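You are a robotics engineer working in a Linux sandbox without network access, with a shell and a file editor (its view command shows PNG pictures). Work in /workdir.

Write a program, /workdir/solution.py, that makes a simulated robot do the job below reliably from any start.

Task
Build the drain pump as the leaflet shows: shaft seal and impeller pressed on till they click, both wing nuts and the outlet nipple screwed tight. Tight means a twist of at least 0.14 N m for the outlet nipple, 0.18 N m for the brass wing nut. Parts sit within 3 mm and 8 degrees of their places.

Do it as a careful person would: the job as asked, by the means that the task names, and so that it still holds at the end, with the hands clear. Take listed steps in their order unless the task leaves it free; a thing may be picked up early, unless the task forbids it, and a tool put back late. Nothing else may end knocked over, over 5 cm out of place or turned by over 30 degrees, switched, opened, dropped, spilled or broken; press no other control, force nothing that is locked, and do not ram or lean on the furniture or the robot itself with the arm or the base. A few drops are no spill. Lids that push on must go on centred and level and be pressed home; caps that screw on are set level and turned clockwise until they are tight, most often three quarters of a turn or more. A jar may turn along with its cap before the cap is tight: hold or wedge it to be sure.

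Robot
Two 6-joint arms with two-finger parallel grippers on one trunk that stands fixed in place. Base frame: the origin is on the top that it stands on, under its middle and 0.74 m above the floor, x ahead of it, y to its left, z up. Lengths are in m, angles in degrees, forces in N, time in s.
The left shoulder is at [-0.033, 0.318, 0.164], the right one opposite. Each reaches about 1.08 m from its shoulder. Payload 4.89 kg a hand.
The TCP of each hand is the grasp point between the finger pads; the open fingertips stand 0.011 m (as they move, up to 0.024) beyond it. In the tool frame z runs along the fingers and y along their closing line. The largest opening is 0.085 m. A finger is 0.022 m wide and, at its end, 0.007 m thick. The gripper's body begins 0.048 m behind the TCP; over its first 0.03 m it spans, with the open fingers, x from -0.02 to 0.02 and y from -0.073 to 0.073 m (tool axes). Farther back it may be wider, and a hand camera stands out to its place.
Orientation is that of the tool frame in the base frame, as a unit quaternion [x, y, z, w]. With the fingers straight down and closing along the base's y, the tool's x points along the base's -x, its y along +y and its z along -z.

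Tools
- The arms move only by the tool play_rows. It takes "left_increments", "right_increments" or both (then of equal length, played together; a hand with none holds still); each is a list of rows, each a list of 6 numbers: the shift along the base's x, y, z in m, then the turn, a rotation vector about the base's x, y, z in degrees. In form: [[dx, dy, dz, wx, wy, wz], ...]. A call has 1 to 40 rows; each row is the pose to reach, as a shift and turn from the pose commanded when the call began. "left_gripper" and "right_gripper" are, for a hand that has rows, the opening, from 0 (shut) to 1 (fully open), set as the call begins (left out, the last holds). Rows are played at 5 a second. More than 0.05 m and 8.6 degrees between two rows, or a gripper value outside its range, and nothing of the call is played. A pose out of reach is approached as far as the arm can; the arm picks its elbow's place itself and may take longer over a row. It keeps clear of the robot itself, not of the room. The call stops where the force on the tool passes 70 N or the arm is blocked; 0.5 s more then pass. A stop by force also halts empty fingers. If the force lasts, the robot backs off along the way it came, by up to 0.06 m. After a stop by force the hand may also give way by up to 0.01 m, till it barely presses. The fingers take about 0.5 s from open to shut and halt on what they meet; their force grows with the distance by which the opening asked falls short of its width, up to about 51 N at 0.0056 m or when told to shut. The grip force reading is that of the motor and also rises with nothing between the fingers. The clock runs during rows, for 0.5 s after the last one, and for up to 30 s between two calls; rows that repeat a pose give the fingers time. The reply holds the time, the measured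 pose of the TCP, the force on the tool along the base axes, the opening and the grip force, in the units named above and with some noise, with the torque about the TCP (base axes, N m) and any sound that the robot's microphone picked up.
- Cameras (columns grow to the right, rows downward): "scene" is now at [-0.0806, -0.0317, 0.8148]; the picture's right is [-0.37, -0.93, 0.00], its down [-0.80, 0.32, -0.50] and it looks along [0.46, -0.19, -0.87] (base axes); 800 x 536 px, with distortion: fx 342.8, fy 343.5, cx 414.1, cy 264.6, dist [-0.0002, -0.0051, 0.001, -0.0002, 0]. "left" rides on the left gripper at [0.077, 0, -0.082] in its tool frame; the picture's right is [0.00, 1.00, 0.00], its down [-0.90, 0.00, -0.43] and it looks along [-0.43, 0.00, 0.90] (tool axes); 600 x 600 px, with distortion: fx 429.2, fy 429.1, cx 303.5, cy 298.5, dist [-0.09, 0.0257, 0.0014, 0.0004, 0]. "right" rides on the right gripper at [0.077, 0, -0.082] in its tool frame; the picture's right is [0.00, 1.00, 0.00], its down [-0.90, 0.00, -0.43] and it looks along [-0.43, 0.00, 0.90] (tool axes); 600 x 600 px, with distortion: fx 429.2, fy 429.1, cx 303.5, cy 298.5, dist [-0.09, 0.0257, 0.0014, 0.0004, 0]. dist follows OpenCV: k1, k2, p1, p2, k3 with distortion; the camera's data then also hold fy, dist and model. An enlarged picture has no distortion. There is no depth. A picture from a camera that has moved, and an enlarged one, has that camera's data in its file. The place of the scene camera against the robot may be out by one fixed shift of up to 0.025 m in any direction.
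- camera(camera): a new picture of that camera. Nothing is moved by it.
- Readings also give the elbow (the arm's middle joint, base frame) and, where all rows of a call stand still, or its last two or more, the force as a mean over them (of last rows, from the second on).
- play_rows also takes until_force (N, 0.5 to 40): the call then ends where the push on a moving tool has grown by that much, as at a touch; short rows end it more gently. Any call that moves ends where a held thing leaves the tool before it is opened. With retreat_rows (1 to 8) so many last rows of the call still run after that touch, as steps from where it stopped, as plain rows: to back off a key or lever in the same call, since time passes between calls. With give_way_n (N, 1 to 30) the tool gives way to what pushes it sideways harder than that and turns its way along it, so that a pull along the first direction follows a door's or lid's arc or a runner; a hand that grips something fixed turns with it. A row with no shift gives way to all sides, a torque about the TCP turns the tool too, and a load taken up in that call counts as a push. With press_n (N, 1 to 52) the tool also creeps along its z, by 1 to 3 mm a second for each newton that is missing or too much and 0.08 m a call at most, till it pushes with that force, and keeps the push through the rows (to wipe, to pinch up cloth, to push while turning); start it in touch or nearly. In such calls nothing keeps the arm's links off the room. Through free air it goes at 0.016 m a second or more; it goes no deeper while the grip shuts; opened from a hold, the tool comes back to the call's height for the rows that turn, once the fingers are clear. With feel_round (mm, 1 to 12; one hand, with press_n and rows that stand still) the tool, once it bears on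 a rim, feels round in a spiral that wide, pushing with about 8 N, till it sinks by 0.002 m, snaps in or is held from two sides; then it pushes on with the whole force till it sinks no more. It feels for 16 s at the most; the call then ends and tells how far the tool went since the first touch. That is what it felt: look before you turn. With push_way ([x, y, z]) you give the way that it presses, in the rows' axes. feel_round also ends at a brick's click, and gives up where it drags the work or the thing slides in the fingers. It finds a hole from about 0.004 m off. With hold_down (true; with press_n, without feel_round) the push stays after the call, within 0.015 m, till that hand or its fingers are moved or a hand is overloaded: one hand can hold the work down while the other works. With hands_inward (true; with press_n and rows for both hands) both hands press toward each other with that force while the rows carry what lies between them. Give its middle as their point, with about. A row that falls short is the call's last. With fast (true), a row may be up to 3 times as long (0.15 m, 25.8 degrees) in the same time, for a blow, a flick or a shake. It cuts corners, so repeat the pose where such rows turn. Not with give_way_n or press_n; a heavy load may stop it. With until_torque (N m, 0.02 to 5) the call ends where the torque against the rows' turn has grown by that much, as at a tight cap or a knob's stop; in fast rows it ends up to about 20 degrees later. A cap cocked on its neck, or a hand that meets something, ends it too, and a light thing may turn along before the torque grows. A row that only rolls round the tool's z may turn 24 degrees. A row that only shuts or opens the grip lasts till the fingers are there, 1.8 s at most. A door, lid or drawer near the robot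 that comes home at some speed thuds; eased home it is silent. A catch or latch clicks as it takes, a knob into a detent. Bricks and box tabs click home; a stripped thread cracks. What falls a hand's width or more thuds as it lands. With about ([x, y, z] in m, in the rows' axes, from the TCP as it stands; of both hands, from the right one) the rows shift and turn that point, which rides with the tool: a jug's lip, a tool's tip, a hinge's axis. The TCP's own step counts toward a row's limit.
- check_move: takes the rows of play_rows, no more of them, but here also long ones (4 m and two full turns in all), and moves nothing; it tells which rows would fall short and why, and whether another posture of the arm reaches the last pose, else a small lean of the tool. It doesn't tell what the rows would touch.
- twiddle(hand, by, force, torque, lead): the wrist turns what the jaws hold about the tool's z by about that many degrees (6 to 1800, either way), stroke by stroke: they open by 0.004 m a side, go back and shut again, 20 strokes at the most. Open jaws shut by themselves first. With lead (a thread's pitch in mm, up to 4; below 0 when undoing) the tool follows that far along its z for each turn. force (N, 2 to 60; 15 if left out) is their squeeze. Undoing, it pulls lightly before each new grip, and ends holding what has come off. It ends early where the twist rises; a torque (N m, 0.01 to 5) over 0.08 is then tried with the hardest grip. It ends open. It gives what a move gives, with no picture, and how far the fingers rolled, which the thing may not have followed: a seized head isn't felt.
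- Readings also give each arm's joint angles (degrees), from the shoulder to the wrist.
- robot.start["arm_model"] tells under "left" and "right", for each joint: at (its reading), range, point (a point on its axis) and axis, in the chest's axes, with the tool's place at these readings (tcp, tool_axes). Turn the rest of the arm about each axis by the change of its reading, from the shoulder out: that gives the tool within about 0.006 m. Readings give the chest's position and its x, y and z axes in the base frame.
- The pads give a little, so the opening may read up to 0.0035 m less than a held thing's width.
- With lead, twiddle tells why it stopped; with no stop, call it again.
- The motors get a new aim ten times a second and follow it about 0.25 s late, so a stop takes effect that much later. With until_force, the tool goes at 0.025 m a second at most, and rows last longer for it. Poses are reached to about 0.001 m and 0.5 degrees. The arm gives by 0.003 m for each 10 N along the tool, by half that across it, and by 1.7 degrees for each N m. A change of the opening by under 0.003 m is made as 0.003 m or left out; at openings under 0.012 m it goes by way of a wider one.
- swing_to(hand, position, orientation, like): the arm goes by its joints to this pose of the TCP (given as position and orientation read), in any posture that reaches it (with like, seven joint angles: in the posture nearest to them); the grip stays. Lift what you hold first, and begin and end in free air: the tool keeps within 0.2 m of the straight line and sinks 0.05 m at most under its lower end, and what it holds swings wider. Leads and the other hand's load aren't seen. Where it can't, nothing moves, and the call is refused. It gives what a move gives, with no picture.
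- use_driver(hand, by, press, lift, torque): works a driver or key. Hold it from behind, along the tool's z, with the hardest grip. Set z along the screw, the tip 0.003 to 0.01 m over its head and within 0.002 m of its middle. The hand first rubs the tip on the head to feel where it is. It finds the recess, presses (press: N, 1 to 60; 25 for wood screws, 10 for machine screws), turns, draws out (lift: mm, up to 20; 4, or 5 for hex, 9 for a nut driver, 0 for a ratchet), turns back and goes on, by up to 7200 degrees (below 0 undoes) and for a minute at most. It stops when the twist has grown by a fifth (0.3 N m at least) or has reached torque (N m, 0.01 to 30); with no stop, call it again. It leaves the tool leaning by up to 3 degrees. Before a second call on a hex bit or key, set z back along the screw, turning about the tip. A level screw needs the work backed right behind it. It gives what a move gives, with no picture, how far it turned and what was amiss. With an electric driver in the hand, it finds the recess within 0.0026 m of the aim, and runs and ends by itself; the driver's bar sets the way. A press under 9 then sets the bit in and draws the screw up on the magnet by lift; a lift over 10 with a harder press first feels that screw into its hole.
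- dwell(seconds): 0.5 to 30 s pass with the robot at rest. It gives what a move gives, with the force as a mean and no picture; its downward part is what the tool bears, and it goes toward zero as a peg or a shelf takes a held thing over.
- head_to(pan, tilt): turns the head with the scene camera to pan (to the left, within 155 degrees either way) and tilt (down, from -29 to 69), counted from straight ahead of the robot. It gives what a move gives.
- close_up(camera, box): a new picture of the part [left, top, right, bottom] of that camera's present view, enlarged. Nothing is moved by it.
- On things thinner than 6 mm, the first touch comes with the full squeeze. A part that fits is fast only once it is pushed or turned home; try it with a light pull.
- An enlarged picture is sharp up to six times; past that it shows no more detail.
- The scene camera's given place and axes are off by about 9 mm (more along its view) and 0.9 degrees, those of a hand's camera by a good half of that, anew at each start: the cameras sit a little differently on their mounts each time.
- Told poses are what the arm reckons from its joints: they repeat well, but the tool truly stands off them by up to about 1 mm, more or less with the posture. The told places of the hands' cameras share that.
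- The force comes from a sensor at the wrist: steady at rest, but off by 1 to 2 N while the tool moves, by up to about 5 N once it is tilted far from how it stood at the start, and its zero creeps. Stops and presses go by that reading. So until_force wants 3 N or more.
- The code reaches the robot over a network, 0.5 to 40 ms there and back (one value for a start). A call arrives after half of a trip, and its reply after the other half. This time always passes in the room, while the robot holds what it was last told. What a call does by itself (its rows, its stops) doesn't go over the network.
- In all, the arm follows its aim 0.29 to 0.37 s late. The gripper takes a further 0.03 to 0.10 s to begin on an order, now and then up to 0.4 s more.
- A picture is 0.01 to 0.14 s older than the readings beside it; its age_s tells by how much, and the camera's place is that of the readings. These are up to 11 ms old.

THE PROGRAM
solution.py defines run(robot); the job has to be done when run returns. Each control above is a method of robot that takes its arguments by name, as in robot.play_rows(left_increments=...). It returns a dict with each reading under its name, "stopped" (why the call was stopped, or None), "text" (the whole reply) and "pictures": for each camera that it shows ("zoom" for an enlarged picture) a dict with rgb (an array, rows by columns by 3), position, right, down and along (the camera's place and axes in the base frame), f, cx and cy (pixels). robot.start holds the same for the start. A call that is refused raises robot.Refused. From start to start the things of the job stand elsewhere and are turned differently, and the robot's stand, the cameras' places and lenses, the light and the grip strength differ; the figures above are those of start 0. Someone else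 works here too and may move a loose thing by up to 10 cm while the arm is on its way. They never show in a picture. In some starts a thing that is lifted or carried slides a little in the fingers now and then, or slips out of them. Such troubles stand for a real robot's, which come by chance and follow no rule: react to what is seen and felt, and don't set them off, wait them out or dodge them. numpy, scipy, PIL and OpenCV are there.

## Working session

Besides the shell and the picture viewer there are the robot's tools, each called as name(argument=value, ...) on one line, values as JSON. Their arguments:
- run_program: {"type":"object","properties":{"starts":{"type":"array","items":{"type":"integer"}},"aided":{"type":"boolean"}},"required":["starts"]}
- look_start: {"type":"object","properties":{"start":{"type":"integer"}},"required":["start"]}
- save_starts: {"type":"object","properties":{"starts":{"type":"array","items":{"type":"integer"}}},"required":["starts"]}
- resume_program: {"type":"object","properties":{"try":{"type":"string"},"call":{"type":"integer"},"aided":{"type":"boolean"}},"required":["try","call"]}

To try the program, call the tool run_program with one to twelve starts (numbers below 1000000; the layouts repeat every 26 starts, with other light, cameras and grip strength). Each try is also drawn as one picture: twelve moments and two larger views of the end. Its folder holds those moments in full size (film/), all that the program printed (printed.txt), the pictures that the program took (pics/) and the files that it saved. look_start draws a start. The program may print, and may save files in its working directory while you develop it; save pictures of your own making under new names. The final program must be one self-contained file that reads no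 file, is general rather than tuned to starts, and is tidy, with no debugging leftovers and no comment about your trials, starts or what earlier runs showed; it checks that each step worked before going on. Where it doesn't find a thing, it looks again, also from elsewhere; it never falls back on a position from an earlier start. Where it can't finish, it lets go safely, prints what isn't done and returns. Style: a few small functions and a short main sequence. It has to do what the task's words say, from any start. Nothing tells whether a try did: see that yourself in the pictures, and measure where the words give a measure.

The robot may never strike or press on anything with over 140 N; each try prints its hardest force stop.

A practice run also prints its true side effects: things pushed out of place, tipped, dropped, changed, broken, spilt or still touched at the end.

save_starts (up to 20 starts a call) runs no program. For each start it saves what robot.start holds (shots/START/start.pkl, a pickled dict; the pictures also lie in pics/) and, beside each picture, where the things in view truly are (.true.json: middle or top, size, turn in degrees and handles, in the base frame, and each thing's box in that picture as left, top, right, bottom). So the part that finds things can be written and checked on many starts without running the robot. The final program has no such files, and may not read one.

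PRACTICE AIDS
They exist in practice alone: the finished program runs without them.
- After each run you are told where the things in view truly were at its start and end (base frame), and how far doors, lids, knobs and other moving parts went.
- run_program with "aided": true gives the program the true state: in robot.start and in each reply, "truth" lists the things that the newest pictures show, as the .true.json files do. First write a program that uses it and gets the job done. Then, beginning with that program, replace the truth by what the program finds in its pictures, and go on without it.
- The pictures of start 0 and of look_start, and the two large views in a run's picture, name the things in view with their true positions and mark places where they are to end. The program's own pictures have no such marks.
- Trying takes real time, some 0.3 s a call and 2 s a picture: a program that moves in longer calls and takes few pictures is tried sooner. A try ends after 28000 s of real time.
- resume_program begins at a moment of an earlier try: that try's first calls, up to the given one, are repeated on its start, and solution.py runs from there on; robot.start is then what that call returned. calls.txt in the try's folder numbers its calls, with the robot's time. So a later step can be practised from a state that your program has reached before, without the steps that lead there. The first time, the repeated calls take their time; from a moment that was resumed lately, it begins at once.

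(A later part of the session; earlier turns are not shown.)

```bash
cd /workdir && ls && grep -n "trail" src/*.py && diff -r src src_bak_069 | head -150
```

```text
dev
fake
fake_old
layouts.py
mont.py
pics
runs
shots
solution.py
src
src_bak_030
src_bak_035
src_bak_036
src_bak_040
src_bak_049
src_bak_055
src_bak_056
src_bak_059
src_bak_069
start0
tools_show.py
v
src/e_arm.py:10:        self.outmost, self.missed, self.trail = min(self.joints[0], OUTMOST[hand]), [], np.zeros((0, 6))
src/e_arm.py:87:        self.trail = np.vstack([path[::-5], self.trail])[:60]
src/f_plan.py:155:        nodes = np.vstack([start, goal, raised, upright_ones, sideways[:2 * count], arm.trail[:2 * count],
diff -r src/e_arm.py src_bak_069/e_arm.py
10c10
<         self.outmost, self.missed, self.trail = min(self.joints[0], OUTMOST[hand]), [], np.zeros((0, 6))
---
>         self.outmost, self.missed = min(self.joints[0], OUTMOST[hand]), []
87d86
<         self.trail = np.vstack([path[::-5], self.trail])[:60]
diff -r src/f_plan.py src_bak_069/f_plan.py
155,156c155
<         nodes = np.vstack([start, goal, raised, upright_ones, sideways[:2 * count], arm.trail[:2 * count],
<                            np.clip(scattered, *LIMITS.T)])
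---
>         nodes = np.vstack([start, goal, raised, upright_ones, sideways[:2 * count], np.clip(scattered, *LIMITS.T)])
diff -r src/h_hand.py src_bak_069/h_hand.py
308,312d307
< def haul(thing, poses):
<     """The cost of carrying a thing to poses; it is high for the motor, which would do harm if it fell."""
<     return (6 if thing.name == 'motor' else 2) * norm(poses[..., :2, 3] - thing.pose[:2, 3], axis=-1)
< 
< 
324c319
<              + haul(thing, spots) + np.tile(np.abs(turns), len(bench.ground)) / 200)
---
>              + 2 * norm(spots[:, :3, 3] - thing.pose[:3, 3], axis=1) + np.tile(np.abs(turns), len(bench.ground)) / 200)
362,373d356
< def out_of_reach(bench, part):
<     return not any(grasp_plan(bench, arm, part, TILTS[:7], roughly=True) for arm in (bench.builder, bench.helper))
< 
< 
< def shuts_in(bench, motor):
<     """Whether the pump would keep both hands from a part that one of them could take without it."""
<     pump = motor.at(motor.pose)
<     pump.shape, pump.doubt = FINISHED, CLOSE_DOUBT
<     return any(out_of_reach(bench.supposing(motor, pump), part) and not out_of_reach(bench.supposing(motor), part)
<                for part in bench.things if part.name in GRIPS and part is not motor)
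< 
< 
379,380c362
<         future = bench.supposing(thing, moved)
<         if suits(future, moved) and not (thing.name == 'motor' and shuts_in(future, moved)):
---
>         if suits(bench.supposing(thing, moved), moved):
410c392
<             choices.append((plan.cost + (arm is bench.helper) + haul(thing, end.poses[-1]) + 8 * (not good), plan))
---
>             choices.append((plan.cost + (arm is bench.helper) + 4 * (not good), plan))
419,425c401,409
<         if plan and plan.cost <= MISS_COST:
<             break
<     if plan and plan.arm.calibrated:
<         take(bench, plan, thing, tilts)
<         return set_down(bench, plan.arm)
<     bench.margin = ROOMY
<     arm = plan.arm if plan else thing.doubt > CLOSE_DOUBT and look_from(bench, thing, (0.22, 0.3))
---
>         if plan and plan.cost > MISS_COST and bench.margin == ROOMY:
>             continue
>         if plan and plan.arm.calibrated:
>             take(bench, plan, thing, tilts)
>             return set_down(bench, plan.arm)
>         if plan:
>             bench.margin = ROOMY
>             return calibrate(bench, plan.arm)
>     arm = thing.doubt > CLOSE_DOUBT and look_from(bench, thing, (0.22, 0.3))
```

```bash
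cd /workdir && cp src_bak_069/e_arm.py src/e_arm.py && cp src_bak_069/f_plan.py src/f_plan.py && diff -rq src src_bak_069; cat src/mk.sh; cat dev/fks.sh; sh src/mk.sh; wc solution.py; awk 'length>120' solution.py | wc -l; python -c "import ast;ast.parse(open('solution.py').read())"; python -m pyflakes solution.py 2>&1 | head
```

```text
Files src/h_hand.py and src_bak_069/h_hand.py differ
cd /workdir/src; cat a_geo.py b_shapes.py c_see.py d_kin.py e_arm.py f_plan.py g_find.py h_hand.py i_build.py "$@" > ../solution.py
cd /workdir; sh dev/fk.sh "$@" > fake/all.txt 2>&1
python3 - <<'P'
import re
t=open('/workdir/fake/all.txt').read()
for b in re.split(r'(?m)^(?=L\d+ )',t)[1:]:
    h=b.split('\n')[0]; print(' '.join(h.split()[:4]),h[h.rfind('} {')+2:],'|',' '.join('%s:%s%s'%(n,a[0],x) for n,a,x in re.findall(r'take (\w+) by (\w+) tilt (\d+)',b)),'|',*sorted(set(re.findall(r'(?:TROUBLE|Gave|CRASH|MOTOR)[^;\n]{0,70}',b))), b[-300:] if 'CRASH' in b else '')
P
  2145  13211 103137 solution.py
0
python3.13: No module named pyflakes
```

```bash
cd /workdir && cat dev/fk.sh; time sh dev/fks.sh 2>&1 | cut -c1-220
```

```text
cd /workdir; export OMP_NUM_THREADS=1 OPENBLAS_NUM_THREADS=1
echo ${@:-$(seq 0 25)} | tr ' ' '\n' | xargs -P2 -I{} sh -c 'timeout 600 python3 dev/fake.py {} > fake/{}.txt 2>&1'
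for s in ${@:-$(seq 0 25)}; do cat fake/$s.txt; done
L0 t=573 h=[0.03/0.11/0.19] cpu=14 {} | seal:r12 impeller:r35 | 
L1 t=561 h=[0.04/0.05/0.1] cpu=13 {} | impeller:r24 nipple:r12 | 
L2 t=720 h=[0.02/0.04/0.13] cpu=20 {} | seal:r24 impeller:r24 nut:r12 ball:r35 nipple:r35 | 
L3 t=604 h=[0.02/0.04/0.09] cpu=20 {} | motor:r0 seal:r12 impeller:r12 nut:r45 | MOTOR rows 28 high 0 max 0.03 
L4 t=651 h=[0.02/0.06/0.16] cpu=20 {} | impeller:r12 ring:r12 housing:r12 nut:r24 nipple:l12 | 
L5 t=634 h=[0.04/0.06/0.15] cpu=30 {} | motor:r0 seal:r12 impeller:l0 ring:r12 | MOTOR rows 31 high 0 max 0.06 
L6 t=518 h=[0.03/0.09/0.15] cpu=12 {} | impeller:r12 | 
L7 t=503 h=[0.04/0.1/0.16] cpu=9 {} |  | 
L8 t=703 h=[0.03/0.08/0.14] cpu=24 {} | motor:l0 seal:r35 | MOTOR rows 34 high 12 max 0.07 
L9 t=522 h=[0.03/0.08/0.14] cpu=11 {} | ball:r12 | 
L10 t=720 h=[0.03/0.07/0.13] cpu=22 {} | ring:r24 housing:l12 nut:r35 nut:r45 ball:r12 nipple:r12 | 
L11 t=707 h=[0.03/0.05/0.13] cpu=26 {} | motor:l0 seal:r35 impeller:r12 ring:l0 nut:r35 ball:r35 | MOTOR rows 30 high 0 max 0.03 
L12 t=591 h=[0.04/0.05/0.11] cpu=18 {} | motor:l0 ball:r24 | MOTOR rows 28 high 0 max 0.03 
L13 t=651 h=[0.03/0.06/0.13] cpu=16 {} | nut:l0 ball:l12 nipple:r35 | 
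L14 t=563 h=[0.03/0.04/0.1] cpu=12 {} | impeller:r12 ball:r24 | 
L15 t=636 h=[0.04/0.04/0.08] cpu=17 {} | seal:r35 impeller:l0 nut:r12 nipple:r24 | 
L16 t=598 h=[0.03/0.07/0.19] cpu=16 {} | seal:r12 impeller:l12 nut:r12 | 
L17 t=571 h=[0.03/0.04/0.11] cpu=17 {} | motor:l0 impeller:r24 | MOTOR rows 28 high 0 max 0.03 
L18 t=541 h=[0.03/0.11/0.17] cpu=20 {} | motor:r12 impeller:r12 | MOTOR rows 26 high 0 max 0.03 
L19 t=644 h=[0.02/0.05/0.16] cpu=25 {} | motor:l0 impeller:r24 nut:r24 ball:r24 | MOTOR rows 28 high 0 max 0.03 
L20 t=562 h=[0.03/0.06/0.18] cpu=14 {} | impeller:r12 nut:r24 | 
L21 t=624 h=[0.03/0.12/0.18] cpu=21 {} | motor:l0 seal:r12 impeller:r24 | MOTOR rows 28 high 0 max 0.03 
L22 t=574 h=[0.04/0.08/0.17] cpu=13 {} | seal:r12 impeller:r24 | 
L23 t=562 h=[0.03/0.06/0.13] cpu=13 {} | seal:r12 impeller:r35 | 
L24 t=539 h=[0.03/0.05/0.11] cpu=13 {} | seal:r24 nut:r12 | 
L25 t=631 h=[0.04/0.09/0.17] cpu=23 {} | motor:l12 seal:r12 impeller:r35 ball:r12 | MOTOR rows 29 high 3 max 0.07 
real	4m10.164s
user	7m39.356s
sys	0m14.266s
```

```bash
cd /workdir && cp -r src src_bak_070 && sh src/mk.sh && tail -60 solution.py
```

```text
    if bench.pump and bench.loose['ring']:
        stand_motor(bench)


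def withdraw(bench):
    """Ends with the hands empty and high; what cannot be carried to a free spot is let down where it is."""
    for _ in range(2):
        with contextlib.suppress(Trouble):
            free_hands(bench)
    for arm in (bench.builder, bench.helper):
        with contextlib.suppress(Trouble):
            if arm.holding:
                lower(arm, 0)
                release(arm)
            arm.lift(max(0.3 - arm.pose[2, 3], 0))


def attempt(bench, step, *details):
    """Does a step, trying again where it goes wrong."""
    for tries in range(12):
        try:
            if tries:
                recover(bench)
            return step(bench, *details)
        except Trouble as trouble:
            print(f'Setback: {trouble}.')
            last = trouble
    raise last


STEPS = (('raise the hands', raise_hands),
         ('find the parts', find_parts),
         ('stand the motor ready', stand_motor),
         ('put the seal on', lay_on_shaft, 'seal', SEAL_SEAT),
         ('press the seal home', press_home, SEAL_SEAT, 12),
         ('put the impeller on', lay_on_shaft, 'impeller', IMPELLER_SEAT),
         ('press the impeller home', press_home, IMPELLER_SEAT, 13),
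         ('lay the ring round the boss', lay_ring),
         ('put the housing on', lay_housing),
         ('start the first wing nut', start_thread, 'nut', NUT_SEATS[0]),
         ('run the first wing nut down', run_down, NUT_SEATS[0], 1870),
         ('start the second wing nut', start_thread, 'nut', NUT_SEATS[1]),
         ('run the second wing nut down', run_down, NUT_SEATS[1], 1870),
         ('tighten the wing nuts', tighten_nuts),
         ('put the ball in', lay_ball),
         ('start the nipple', start_thread, 'nipple', NIPPLE_SEAT),
         ('run the nipple down', run_down, NIPPLE_SEAT, 800),
         ('tighten the nipple', tighten_nipple))


def run(robot):
    bench, steps = Bench(robot), list(STEPS)
    try:
        while steps:
            attempt(bench, *steps[0][1:])
            steps.pop(0)
        print('The pump is built.')
    except (Trouble, robot.Refused) as trouble:
        print(f'Gave up: {trouble}. Not done: {"; ".join(step[0] for step in steps)}.')
    withdraw(bench)
```

run_program(starts=[123,125,129,133,135,138,141,142,145,147,148,140])

```text
start 123: the program ran to its end; ended at 1070 s after 655 calls; force stops 0; side effects: none; picture: runs/069_start123/film.png
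truly, at the start (base frame, m): drain pump motor middle [0.213, -0.339, 0.056], turned -106.0 degrees; sealing ring middle [0.134, -0.058, 0.022], turned -9.0 degrees; pump housing middle [0.664, -0.525, 0.029], turned 134.0 degrees; check ball middle [0.26, -0.444, 0.008], turned -28.0 degrees; shaft seal middle [0.209, -0.183, 0.006], turned 35.0 degrees; impeller middle [0.085, -0.233, 0.007], turned -134.0 degrees; brass wing nut middle [0.481, -0.411, 0.009], turned -123.0 degrees; brass wing nut middle [0.319, -0.397, 0.009], turned 27.0 degrees; outlet nipple middle [0.604, -0.609, 0.02], turned 172.0 degrees; leaflet middle [0.519, -0.159, 0.133], turned -41.0 degrees; small parts board middle [0.164, -0.063, 0.01], turned -9.0 degrees
truly, at the end (base frame, m): drain pump motor middle [0.319, -0.27, 0.056], turned -152.0 degrees; sealing ring middle [0.318, -0.269, 0.069], turned -63.0 degrees; pump housing middle [0.308, -0.251, 0.1], turned -152.0 degrees; check ball middle [0.293, -0.22, 0.103], turned 86.0 degrees; shaft seal middle [0.319, -0.27, 0.077], turned -31.0 degrees; impeller middle [0.319, -0.27, 0.091], turned 18.0 degrees; brass wing nut middle [0.364, -0.245, 0.112], turned -10.0 degrees; brass wing nut middle [0.273, -0.294, 0.112], turned -5.0 degrees; outlet nipple middle [0.292, -0.22, 0.123], turned -142.0 degrees; leaflet middle [0.519, -0.159, 0.133], turned -41.0 degrees; small parts board middle [0.164, -0.063, 0.01], turned -9.0 degrees
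The pump is built.

start 125: the program ran to its end; ended at 1084 s after 697 calls; force stops 0; side effects: none; picture: runs/069_start125/film.png
truly, at the start (base frame, m): drain pump motor middle [0.246, -0.392, 0.056], turned -81.0 degrees; sealing ring middle [0.147, -0.089, 0.022], turned -53.0 degrees; pump housing middle [0.711, -0.428, 0.029], turned -61.0 degrees; check ball middle [0.242, -0.058, 0.008], turned -29.0 degrees; shaft seal middle [0.239, -0.225, 0.006], turned -57.0 degrees; brass wing nut middle [0.536, -0.451, 0.009], turned -119.0 degrees; brass wing nut middle [0.395, -0.434, 0.009], turned -20.0 degrees; outlet nipple middle [0.288, -0.587, 0.02], turned -122.0 degrees; leaflet middle [0.516, -0.146, 0.133], turned -41.0 degrees; small parts board middle [0.165, -0.113, 0.01], turned -53.0 degrees
truly, at the end (base frame, m): drain pump motor middle [0.351, -0.297, 0.056], turned -129.0 degrees; sealing ring middle [0.35, -0.297, 0.068], turned -47.0 degrees; pump housing middle [0.335, -0.284, 0.1], turned -129.0 degrees; check ball middle [0.309, -0.263, 0.103], turned -8.0 degrees; shaft seal middle [0.351, -0.297, 0.077], turned 157.0 degrees; impeller middle [0.351, -0.297, 0.091], turned -40.0 degrees; brass wing nut middle [0.318, -0.337, 0.112], turned 43.0 degrees; brass wing nut middle [0.384, -0.256, 0.112], turned 90.0 degrees; outlet nipple middle [0.308, -0.262, 0.123], turned -57.0 degrees; leaflet middle [0.516, -0.146, 0.133], turned -41.0 degrees; small parts board middle [0.165, -0.113, 0.01], turned -53.0 degrees
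The pump is built.

start 129: the program ran to its end; ended at 1103 s after 684 calls; force stops 0; side effects: none; picture: runs/069_start129/film.png
truly, at the start (base frame, m): drain pump motor middle [0.218, -0.371, 0.056], turned -124.0 degrees; sealing ring middle [0.238, -0.126, 0.022], turned -47.0 degrees; pump housing middle [0.689, -0.463, 0.029], turned 92.0 degrees; check ball middle [0.11, 0.014, 0.008], turned -169.0 degrees; shaft seal middle [0.3, -0.51, 0.006], turned -123.0 degrees; impeller middle [0.009, -0.31, 0.007], turned 113.0 degrees; brass wing nut middle [0.45, -0.584, 0.009], turned -6.0 degrees; brass wing nut middle [0.579, -0.561, 0.009], turned -8.0 degrees; outlet nipple middle [0.388, -0.522, 0.02], turned 83.0 degrees; leaflet middle [0.478, -0.103, 0.133], turned -43.0 degrees; small parts board middle [0.258, -0.148, 0.01], turned -47.0 degrees
truly, at the end (base frame, m): drain pump motor middle [0.352, -0.36, 0.056], turned -125.0 degrees; sealing ring middle [0.352, -0.36, 0.068], turned -35.0 degrees; pump housing middle [0.335, -0.348, 0.1], turned -125.0 degrees; impeller middle [0.352, -0.36, 0.091], turned 45.0 degrees; brass wing nut middle [0.382, -0.318, 0.112], turned 151.0 degrees; brass wing nut middle [0.323, -0.403, 0.112], turned -79.0 degrees; outlet nipple middle [0.307, -0.329, 0.123], turned 139.0 degrees; small parts board middle [0.258, -0.148, 0.01], turned -47.0 degrees; leaflet middle [0.478, -0.103, 0.133], turned -43.0 degrees
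Setback: the impeller slipped from the fingers.
Setback: the nut slipped from the fingers.
The pump is built.

start 133: the program ran to its end; ended at 1021 s after 655 calls; force stops 0; side effects: none; picture: runs/069_start133/film.png
truly, at the start (base frame, m): drain pump motor middle [0.257, -0.524, 0.056], turned -168.0 degrees; sealing ring middle [0.16, -0.153, 0.022], turned -57.0 degrees; pump housing middle [0.647, -0.384, 0.029], turned -148.0 degrees; check ball middle [0.101, -0.111, 0.008], turned -120.0 degrees; shaft seal middle [0.293, -0.373, 0.006], turned -63.0 degrees; impeller middle [0.255, -0.271, 0.007], turned 143.0 degrees; brass wing nut middle [0.365, -0.333, 0.009], turned 168.0 degrees; brass wing nut middle [0.373, -0.474, 0.009], turned -39.0 degrees; outlet nipple middle [0.53, -0.514, 0.02], turned -137.0 degrees; leaflet middle [0.408, -0.092, 0.133], turned -42.0 degrees; small parts board middle [0.176, -0.179, 0.01], turned -57.0 degrees
truly, at the end (base frame, m): drain pump motor middle [0.318, -0.54, 0.056], turned 145.0 degrees; pump housing middle [0.33, -0.522, 0.1], turned 145.0 degrees; impeller middle [0.318, -0.54, 0.091], turned 75.0 degrees; brass wing nut middle [0.361, -0.57, 0.112], turned -90.0 degrees; brass wing nut middle [0.276, -0.51, 0.112], turned 74.0 degrees; outlet nipple middle [0.35, -0.494, 0.123], turned 134.0 degrees; leaflet middle [0.408, -0.092, 0.133], turned -42.0 degrees
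The pump is built.

start 135: the program ran to its end; ended at 993 s after 647 calls; force stops 0; side effects: none; picture: runs/069_start135/film.png
truly, at the start (base frame, m): drain pump motor middle [0.297, -0.376, 0.056], turned 29.0 degrees; sealing ring middle [0.095, -0.2, 0.022], turned -53.0 degrees; pump housing middle [0.596, -0.571, 0.029], turned -98.0 degrees; check ball middle [0.263, -0.133, 0.008], turned 177.0 degrees; shaft seal middle [0.3, -0.031, 0.006], turned -131.0 degrees; brass wing nut middle [0.414, -0.417, 0.009], turned -97.0 degrees; brass wing nut middle [0.453, -0.465, 0.009], turned 49.0 degrees; outlet nipple middle [0.405, -0.303, 0.02], turned -75.0 degrees; leaflet middle [0.517, -0.182, 0.133], turned -40.0 degrees
truly, at the end (base frame, m): drain pump motor middle [0.326, -0.243, 0.056], turned 75.0 degrees; sealing ring middle [0.326, -0.243, 0.068], turned -116.0 degrees; pump housing middle [0.347, -0.249, 0.1], turned 75.0 degrees; impeller middle [0.326, -0.243, 0.091], turned 135.0 degrees; brass wing nut middle [0.313, -0.294, 0.112], turned 147.0 degrees; brass wing nut middle [0.339, -0.193, 0.112], turned -21.0 degrees; outlet nipple middle [0.38, -0.258, 0.123], turned -54.0 degrees; leaflet middle [0.525, -0.176, 0.133], turned -42.0 degrees; small parts board middle [0.113, -0.225, 0.01], turned -53.0 degrees
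The pump is built.

start 138: the program ran to its end; ended at 1120 s after 666 calls; force stops 0; side effects: none; picture: runs/069_start138/film.png
truly, at the start (base frame, m): drain pump motor middle [0.173, -0.295, 0.056], turned -38.0 degrees; sealing ring middle [0.16, -0.012, 0.022], turned -48.0 degrees; pump housing middle [0.564, -0.693, 0.029], turned -89.0 degrees; check ball middle [0.283, -0.208, 0.008], turned 155.0 degrees; impeller middle [0.377, -0.263, 0.007], turned -51.0 degrees; brass wing nut middle [0.359, -0.527, 0.009], turned 141.0 degrees; outlet nipple middle [0.471, -0.394, 0.02], turned 142.0 degrees; leaflet middle [0.466, -0.087, 0.133], turned -43.0 degrees; small parts board middle [0.18, -0.035, 0.01], turned -48.0 degrees
truly, at the end (base frame, m): drain pump motor middle [0.349, -0.393, 0.056], turned -39.0 degrees; sealing ring middle [0.35, -0.393, 0.068], turned -136.0 degrees; pump housing middle [0.336, -0.41, 0.1], turned -39.0 degrees; check ball middle [0.315, -0.437, 0.103], turned 166.0 degrees; impeller middle [0.349, -0.393, 0.091], turned -29.0 degrees; brass wing nut middle [0.39, -0.426, 0.112], turned 99.0 degrees; brass wing nut middle [0.309, -0.361, 0.112], turned -40.0 degrees; outlet nipple middle [0.314, -0.436, 0.123], turned 118.0 degrees; folded green shorts middle [-0.277, 0.287, 0.008], turned -46.0 degrees; leaflet middle [0.466, -0.087, 0.133], turned -43.0 degrees
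The pump is built.

start 141: the program ran to its end; ended at 1219 s after 787 calls; force stops 0; side effects: none; picture: runs/069_start141/film.png
truly, at the start (base frame, m): drain pump motor middle [0.141, -0.276, 0.056], turned -106.0 degrees; sealing ring middle [-0.035, 0.182, 0.022], turned -18.0 degrees; pump housing middle [0.373, -0.29, 0.029], turned 137.0 degrees; shaft seal middle [0.075, 0.028, 0.006], turned -95.0 degrees; impeller middle [-0.085, -0.223, 0.007], turned 60.0 degrees; brass wing nut middle [0.258, -0.138, 0.009], turned -39.0 degrees; brass wing nut middle [0.258, -0.377, 0.009], turned -112.0 degrees; outlet nipple middle [0.068, -0.151, 0.02], turned -65.0 degrees; leaflet middle [0.323, 0.046, 0.133], turned -51.0 degrees
truly, at the end (base frame, m): drain pump motor middle [0.175, -0.153, 0.056], turned -108.0 degrees; sealing ring middle [0.176, -0.153, 0.068], turned -126.0 degrees; pump housing middle [0.156, -0.146, 0.1], turned -108.0 degrees; check ball middle [0.123, -0.136, 0.103], turned 99.0 degrees; impeller middle [0.175, -0.153, 0.091], turned 22.0 degrees; brass wing nut middle [0.191, -0.103, 0.112], turned -50.0 degrees; brass wing nut middle [0.16, -0.202, 0.112], turned 95.0 degrees; outlet nipple middle [0.123, -0.136, 0.123], turned 162.0 degrees; leaflet middle [0.323, 0.046, 0.133], turned -51.0 degrees; small parts board middle [-0.007, 0.173, 0.01], turned -18.0 degrees
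Setback: the seal does not go down to its seat.
The pump is built.

start 142: the program ran to its end; ended at 1042 s after 636 calls; force stops 0; side effects: none; picture: runs/069_start142/film.png
truly, at the start (base frame, m): drain pump motor middle [0.245, -0.417, 0.056], turned 75.0 degrees; sealing ring middle [0.159, -0.19, 0.022], turned -63.0 degrees; pump housing middle [0.437, -0.546, 0.029], turned -112.0 degrees; check ball middle [0.105, 0.004, 0.008], turned 14.0 degrees; shaft seal middle [0.269, -0.147, 0.006], turned -173.0 degrees; impeller middle [0.461, -0.347, 0.007], turned 175.0 degrees; brass wing nut middle [0.719, -0.579, 0.009], turned 34.0 degrees; brass wing nut middle [0.567, -0.487, 0.009], turned -138.0 degrees; outlet nipple middle [0.547, -0.414, 0.02], turned 12.0 degrees; leaflet middle [0.5, -0.123, 0.133], turned -48.0 degrees
truly, at the end (base frame, m): drain pump motor middle [0.353, -0.302, 0.056], turned 74.0 degrees; sealing ring middle [0.353, -0.302, 0.068], turned 162.0 degrees; pump housing middle [0.373, -0.308, 0.1], turned 73.0 degrees; check ball middle [0.408, -0.318, 0.103], turned -123.0 degrees; shaft seal middle [0.353, -0.302, 0.077], turned 61.0 degrees; impeller middle [0.353, -0.302, 0.091], turned 124.0 degrees; brass wing nut middle [0.368, -0.252, 0.112], turned -45.0 degrees; brass wing nut middle [0.338, -0.352, 0.112], turned 145.0 degrees; outlet nipple middle [0.406, -0.318, 0.123], turned 115.0 degrees; leaflet middle [0.5, -0.123, 0.133], turned -48.0 degrees; small parts board middle [0.173, -0.216, 0.01], turned -63.0 degrees
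Setback: the seal was not under the hand.
Setback: the seal was not where it had been seen.
The pump is built.

start 145: the program ran to its end; ended at 1128 s after 677 calls; force stops 0; side effects: none; picture: runs/069_start145/film.png
truly, at the start (base frame, m): drain pump motor middle [0.295, -0.278, 0.056], turned -157.0 degrees; sealing ring middle [0.124, -0.061, 0.022], turned -46.0 degrees; pump housing middle [0.562, -0.549, 0.029], turned -21.0 degrees; check ball middle [0.082, -0.127, 0.008], turned 126.0 degrees; shaft seal middle [0.133, -0.313, 0.006], turned -120.0 degrees; impeller middle [0.276, 0.086, 0.007], turned -99.0 degrees; brass wing nut middle [0.44, -0.483, 0.009], turned 111.0 degrees; brass wing nut middle [0.522, -0.716, 0.009], turned -147.0 degrees; outlet nipple middle [0.201, -0.399, 0.02], turned 138.0 degrees; leaflet middle [0.465, -0.145, 0.133], turned -43.0 degrees; small parts board middle [0.145, -0.083, 0.01], turned -46.0 degrees
truly, at the end (base frame, m): drain pump motor middle [0.311, -0.298, 0.056], turned 159.0 degrees; sealing ring middle [0.312, -0.298, 0.068], turned -117.0 degrees; pump housing middle [0.319, -0.278, 0.1], turned 159.0 degrees; impeller middle [0.311, -0.298, 0.091], turned -151.0 degrees; brass wing nut middle [0.36, -0.317, 0.112], turned -37.0 degrees; brass wing nut middle [0.263, -0.279, 0.112], turned 148.0 degrees; outlet nipple middle [0.332, -0.246, 0.123], turned 128.0 degrees; leaflet middle [0.465, -0.145, 0.133], turned -43.0 degrees; small parts board middle [0.145, -0.083, 0.01], turned -46.0 degrees
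Setback: the left arm was held up on its way.
The pump is built.

start 147: the program ran to its end; ended at 1043 s after 694 calls; force stops 0; side effects: none; picture: runs/069_start147/film.png
truly, at the start (base frame, m): drain pump motor middle [0.256, -0.409, 0.056], turned 144.0 degrees; sealing ring middle [0.067, -0.097, 0.022], turned -16.0 degrees; pump housing middle [0.577, -0.475, 0.029], turned -116.0 degrees; check ball middle [0.306, -0.163, 0.008], turned 73.0 degrees; shaft seal middle [0.197, -0.169, 0.006], turned 173.0 degrees; impeller middle [0.193, -0.26, 0.007], turned -115.0 degrees; brass wing nut middle [0.442, -0.341, 0.009], turned 119.0 degrees; brass wing nut middle [0.377, -0.616, 0.009], turned 125.0 degrees; outlet nipple middle [0.656, -0.592, 0.02], turned -80.0 degrees; leaflet middle [0.467, -0.111, 0.133], turned -42.0 degrees
truly, at the end (base frame, m): drain pump motor middle [0.322, -0.3, 0.056], turned 99.0 degrees; sealing ring middle [0.322, -0.299, 0.068], turned 3.0 degrees; pump housing middle [0.343, -0.296, 0.1], turned 99.0 degrees; check ball middle [0.377, -0.29, 0.103], turned 53.0 degrees; impeller middle [0.322, -0.3, 0.091], turned 9.0 degrees; brass wing nut middle [0.33, -0.351, 0.112], turned 71.0 degrees; brass wing nut middle [0.314, -0.248, 0.112], turned -123.0 degrees; outlet nipple middle [0.377, -0.291, 0.123], turned -13.0 degrees; leaflet middle [0.467, -0.111, 0.133], turned -42.0 degrees; small parts board middle [0.095, -0.106, 0.01], turned -16.0 degrees
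Setback: the impeller was not under the hand.
Setback: the impeller was not where it had been seen.
The pump is built.

start 148: the program ran to its end; ended at 904 s after 588 calls; force stops 0; side effects: none; picture: runs/069_start148/film.png
truly, at the start (base frame, m): drain pump motor middle [0.227, -0.313, 0.056], turned -145.0 degrees; sealing ring middle [0.157, -0.088, 0.022], turned -58.0 degrees; pump housing middle [0.678, -0.451, 0.029], turned -97.0 degrees; check ball middle [0.412, -0.313, 0.008], turned -145.0 degrees; shaft seal middle [0.43, -0.363, 0.006], turned 5.0 degrees; impeller middle [0.086, -0.183, 0.007], turned 155.0 degrees; brass wing nut middle [0.491, -0.486, 0.009], turned 138.0 degrees; brass wing nut middle [0.336, -0.448, 0.009], turned 28.0 degrees; outlet nipple middle [0.575, -0.55, 0.02], turned -118.0 degrees; leaflet middle [0.508, -0.146, 0.133], turned -35.0 degrees; small parts board middle [0.173, -0.113, 0.01], turned -58.0 degrees
truly, at the end (base frame, m): drain pump motor middle [0.319, -0.241, 0.056], turned -145.0 degrees; sealing ring middle [0.319, -0.24, 0.068], turned -56.0 degrees; pump housing middle [0.306, -0.224, 0.1], turned -145.0 degrees; impeller middle [0.319, -0.241, 0.091], turned 164.0 degrees; brass wing nut middle [0.276, -0.27, 0.112], turned -21.0 degrees; brass wing nut middle [0.361, -0.211, 0.112], turned 165.0 degrees; outlet nipple middle [0.286, -0.195, 0.123], turned -7.0 degrees; leaflet middle [0.508, -0.146, 0.133], turned -35.0 degrees; small parts board middle [0.173, -0.113, 0.01], turned -58.0 degrees
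The pump is built.

start 140: the program ran to its end; ended at 4132 s after 1348 calls; force stops 0; side effects: pump housing on the floor; picture: runs/069_start140/film.png
truly, at the start (base frame, m): drain pump motor middle [0.197, 0.079, 0.056], turned -93.0 degrees; sealing ring middle [-0.034, -0.263, 0.022], turned 53.0 degrees; pump housing middle [0.167, 0.303, 0.029], turned -104.0 degrees; check ball middle [0.105, -0.037, 0.008], turned -38.0 degrees; shaft seal middle [0.273, -0.132, 0.006], turned 167.0 degrees; impeller middle [0.174, -0.097, 0.007], turned 59.0 degrees; brass wing nut middle [0.096, 0.016, 0.009], turned 97.0 degrees; brass wing nut middle [0.044, 0.282, 0.009], turned 162.0 degrees; outlet nipple middle [0.067, 0.127, 0.02], turned -49.0 degrees
truly, at the end (base frame, m): drain pump motor middle [0.196, 0.079, 0.056], turned -93.0 degrees; sealing ring middle [0.197, 0.079, 0.069], turned 2.0 degrees; check ball middle [0.105, -0.037, 0.008], turned -38.0 degrees; impeller middle [0.196, 0.079, 0.091], turned 56.0 degrees; brass wing nut middle [0.044, 0.282, 0.009], turned 162.0 degrees; outlet nipple middle [0.067, 0.127, 0.02], turned -49.0 degrees; leaflet middle [-0.174, 0.079, 0.133], turned 85.0 degrees
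Setback: the housing slipped from the fingers.
Setback: found no housing.
Setback: found no housing.
Setback: found no housing.
Setback: found no housing.
Setback: found no housing.
Setback: found no housing.
Setback: found no housing.
Setback: found no housing.
Setback: found no housing.
Setback: neither hand can move the housing.
Setback: neither hand can move the housing.
Gave up: neither hand can move the housing. Not done: put the housing on; start the first wing nut; run the first wing nut down; start the second wing nut; run the second wing nut down; tighten the wing nuts; put the ball in; start the nipple; run the nipple down; tighten the nipple.
```

View /workdir/runs/069_start140/film.png

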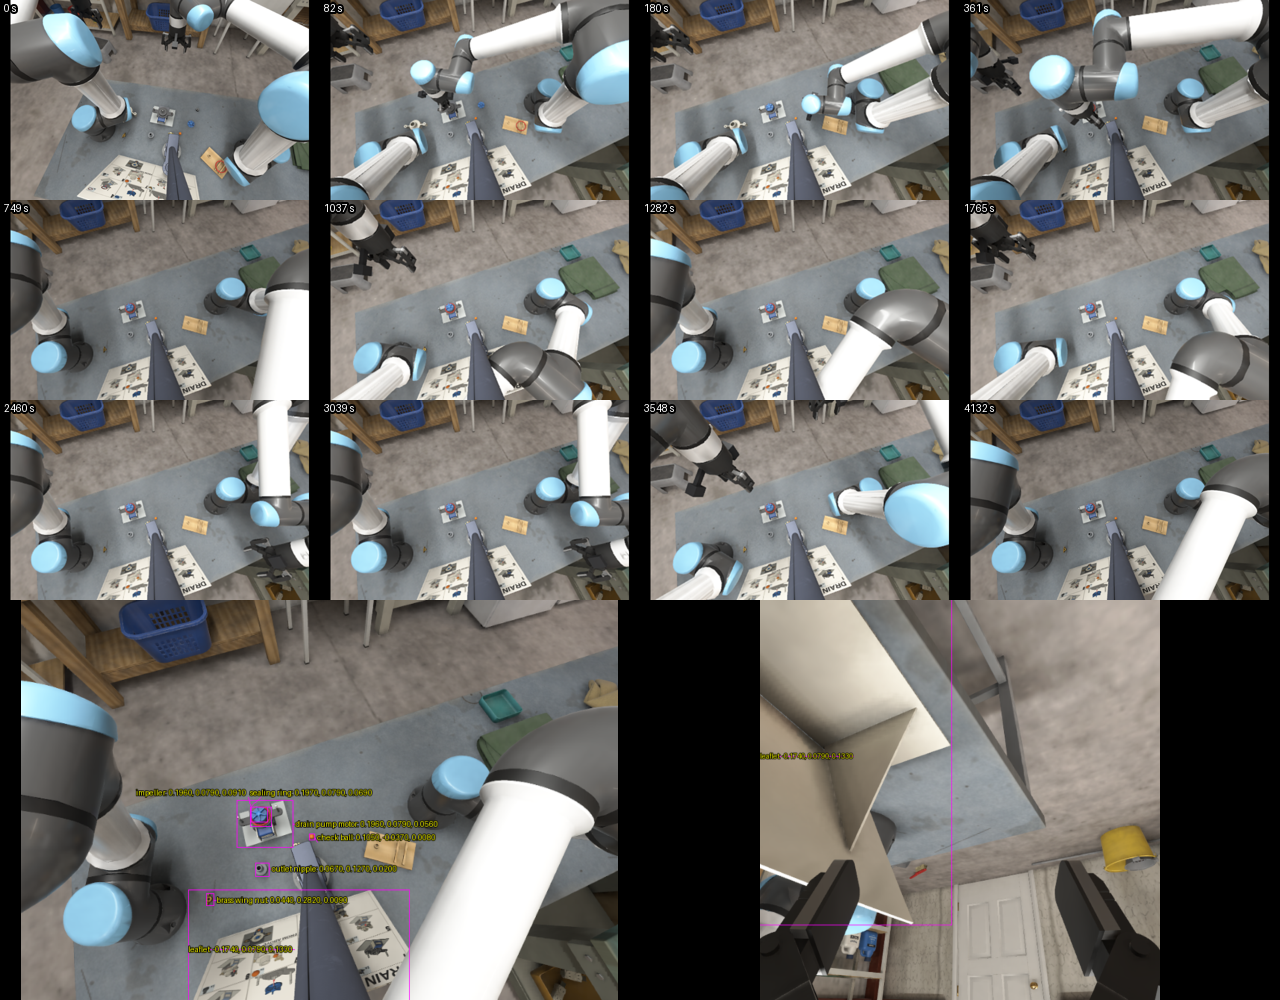

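```bash
cd /workdir; grep -n -i "leav\|left the\|thud\|stopped" runs/069_start140/calls.txt | head -20; head -c 1500 runs/069_start140/calls.txt; ls runs/069_start140; cat dev/pp.py
```

```text
1 2.1 s play_rows
2 3.9 s play_rows
3 5.3 s head_to
4 5.3 s close_up
5 6.5 s close_up
6 8.1 s close_up
7 10.8 s close_up
8 12.3 s close_up
9 14.0 s close_up
10 14.2 s close_up
11 19.4 s play_rows
12 19.4 s close_up
13 24.8 s play_rows
14 24.9 s close_up
15 30.6 s play_rows
16 30.7 s close_up
17 38.6 s play_rows
18 38.6 s close_up
19 46.4 s play_rows
20 46.4 s close_up
21 49.9 s play_rows
22 49.9 s close_up
23 51.3 s play_rows
24 56.7 s play_rows
25 56.7 s close_up
26 59.6 s play_rows
27 63.9 s play_rows
28 64.0 s close_up
29 67.0 s play_rows
30 69.7 s play_rows
31 69.8 s close_up
32 69.9 s close_up
33 71.7 s play_rows
34 71.8 s close_up
35 73.5 s play_rows
36 74.6 s play_rows
37 76.1 s play_rows
38 77.7 s play_rows
39 77.7 s close_up
40 81.5 s play_rows
41 81.5 s close_up
42 81.6 s close_up
43 81.7 s close_up
44 83.2 s play_rows
45 83.2 s close_up
46 83.3 s close_up
47 83.4 s close_up
48 84.7 s play_rows
49 87.8 s play_rows
50 89.3 s play_rows
51 91.2 s play_rows
52 92.4 s play_rows
53 92.4 s close_up
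54 92.5 s close_up
55 94.2 s play_rows
56 96.7 s play_rows
57 99.0 s play_rows
58 100.5 s play_rows
59 102.2 s play_rows
60 104.7 s play_rows
61 104.7 s close_up
62 104.8 s close_up
63 106.7 s play_rows
64 106.7 s close_up
65 113.3 s play_rows
66 114.4 s play_rows
67 115.9 s play_rows
68 117.5 s play_rows
69 117.5 s close_up
70 121.1 s play_rows
71 121.2 s close_up
72 121.2 s close_up
73 121.3 s close_up
74 122.8 s play_rows
75 122.8 s close_up
76 122.9 s close_up
77 123.0 s clocalls.txt
film
film.png
pics
printed.txt
solution.py
"""pp.py RUN t0 t1 [cols size]: montage of the pictures taken between two times"""
import sys,glob,json; sys.path.insert(0,'/workdir')
from PIL import Image,ImageDraw
import numpy as np, mont
d='/workdir/runs/'+sys.argv[1]; t0,t1=map(float,sys.argv[2:4])
C=[(int(l.split()[0]),float(l.split()[1])) for l in open(d+'/calls.txt') if 'close_up' in l]
F=sorted(glob.glob(d+'/pics/*_zoom.png'),key=lambda f:int(f.split('/')[-1].split('_')[0]))
ims=[]
for (n,t),f in zip(C[-len(F):],F):
    if t0<=t<=t1:
        j=json.load(open(f[:-3]+'json')); im=Image.open(f).convert('RGB').resize((400,400)); s='#%d t=%.0f %s'%(n,t,np.round(j['position'],3))
        ImageDraw.Draw(im).text((3,3),s,fill=(255,255,0),font_size=18); ims.append(np.array(im)); print(s,f.split('/')[-1][:4],end=' | ')
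mont.mont(ims,'/tmp/m.png',int(sys.argv[4]) if sys.argv[4:] else 5,int(sys.argv[5]) if sys.argv[5:] else 300)
```

```bash
cd /workdir && awk '$2>220 && $2<420' runs/069_start140/calls.txt | awk '{printf "%s:%s:%s ", $1,$2,substr($4,1,2)}'; echo; python dev/pp.py 069_start140 215 400 6 250; cat dev/probe.py
```

```text
136:220.2:pl 137:220.2:cl 138:221.6:pl 139:224.2:pl 140:224.2:cl 141:224.2:cl 142:225.8:pl 143:227.5:pl 144:229.0:pl 145:230.6:pl 146:231.7:pl 147:232.8:pl 148:235.7:pl 149:237.3:pl 150:238.8:pl 151:240.3:pl 152:241.4:pl 153:244.4:pl 154:245.7:pl 155:247.0:pl 156:248.6:pl 157:249.9:pl 158:249.9:cl 159:254.2:pl 160:257.3:pl 161:261.5:pl 162:261.5:cl 163:265.0:pl 164:265.0:cl 165:266.5:pl 166:270.7:pl 167:274.6:pl 168:274.6:cl 169:277.8:pl 170:277.8:cl 171:281.9:pl 172:285.1:pl 173:285.1:cl 174:285.2:cl 175:287.9:pl 176:287.9:cl 177:290.3:pl 178:291.5:pl 179:293.0:pl 180:294.5:pl 181:294.6:cl 182:297.1:pl 183:298.2:pl 184:299.4:pl 185:301.1:pl 186:303.0:pl 187:304.9:pl 188:305.0:cl 189:307.1:cl 190:307.2:cl 191:322.0:cl 192:335.2:pl 193:335.2:cl 194:335.7:cl 195:338.8:pl 196:338.8:cl 197:341.8:cl 198:342.0:cl 199:350.9:cl 200:361.2:cl 201:381.3:pl 202:383.5:pl 203:383.5:cl 204:384.0:cl 205:388.8:pl 206:388.8:cl 207:389.1:cl 208:393.2:pl 209:396.5:pl 210:399.3:pl 211:399.3:cl 212:400.6:cl 213:400.9:cl 214:419.2:pl 
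#137 t=220 [0.218 0.    0.252] 164_ | #140 t=224 [0.248 0.021 0.231] 167_ | #141 t=224 [0.248 0.021 0.231] 168_ | #158 t=250 [0.249 0.022 0.243] 187_ | #162 t=262 [0.24  0.241 0.261] 192_ | #164 t=265 [0.326 0.078 0.215] 194_ | #168 t=275 [0.204 0.085 0.323] 199_ | #170 t=278 [0.205 0.045 0.259] 201_ | #173 t=285 [0.287 0.251 0.213] 205_ | #174 t=285 [0.287 0.251 0.213] 206_ | #176 t=288 [0.274 0.25  0.155] 208_ | #181 t=295 [0.273 0.251 0.148] 213_ | #188 t=305 [0.356 0.18  0.386] 221_ | #189 t=307 [0.356 0.18  0.386] 222_ | #190 t=307 [0.356 0.18  0.386] 223_ | #191 t=322 [0.356 0.18  0.386] 224_ | #193 t=335 [0.392 0.288 0.326] 227_ | #194 t=336 [0.392 0.288 0.326] 228_ | #196 t=339 [ 0.11  -0.006  0.386] 230_ | #197 t=342 [ 0.11  -0.006  0.386] 231_ | #198 t=342 [ 0.11  -0.006  0.386] 233_ | #199 t=351 [ 0.11  -0.006  0.386] 234_ | #200 t=361 [ 0.11  -0.006  0.386] 235_ | #203 t=384 [0.289 0.188 0.244] 240_ | #204 t=384 [0.289 0.188 0.244] 241_ | #206 t=389 [0.345 0.646 0.327] 243_ | #207 t=389 [0.345 0.645 0.326] 244_ | #211 t=399 [0.206 0.014 0.387] 248_ | def run(robot):
    s=robot.start; print({k:s[k] for k in s if k.endswith(('position','angles','orientation')) and 'chest' not in k}, s['text'][s['text'].find('head pan'):][:600])
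```

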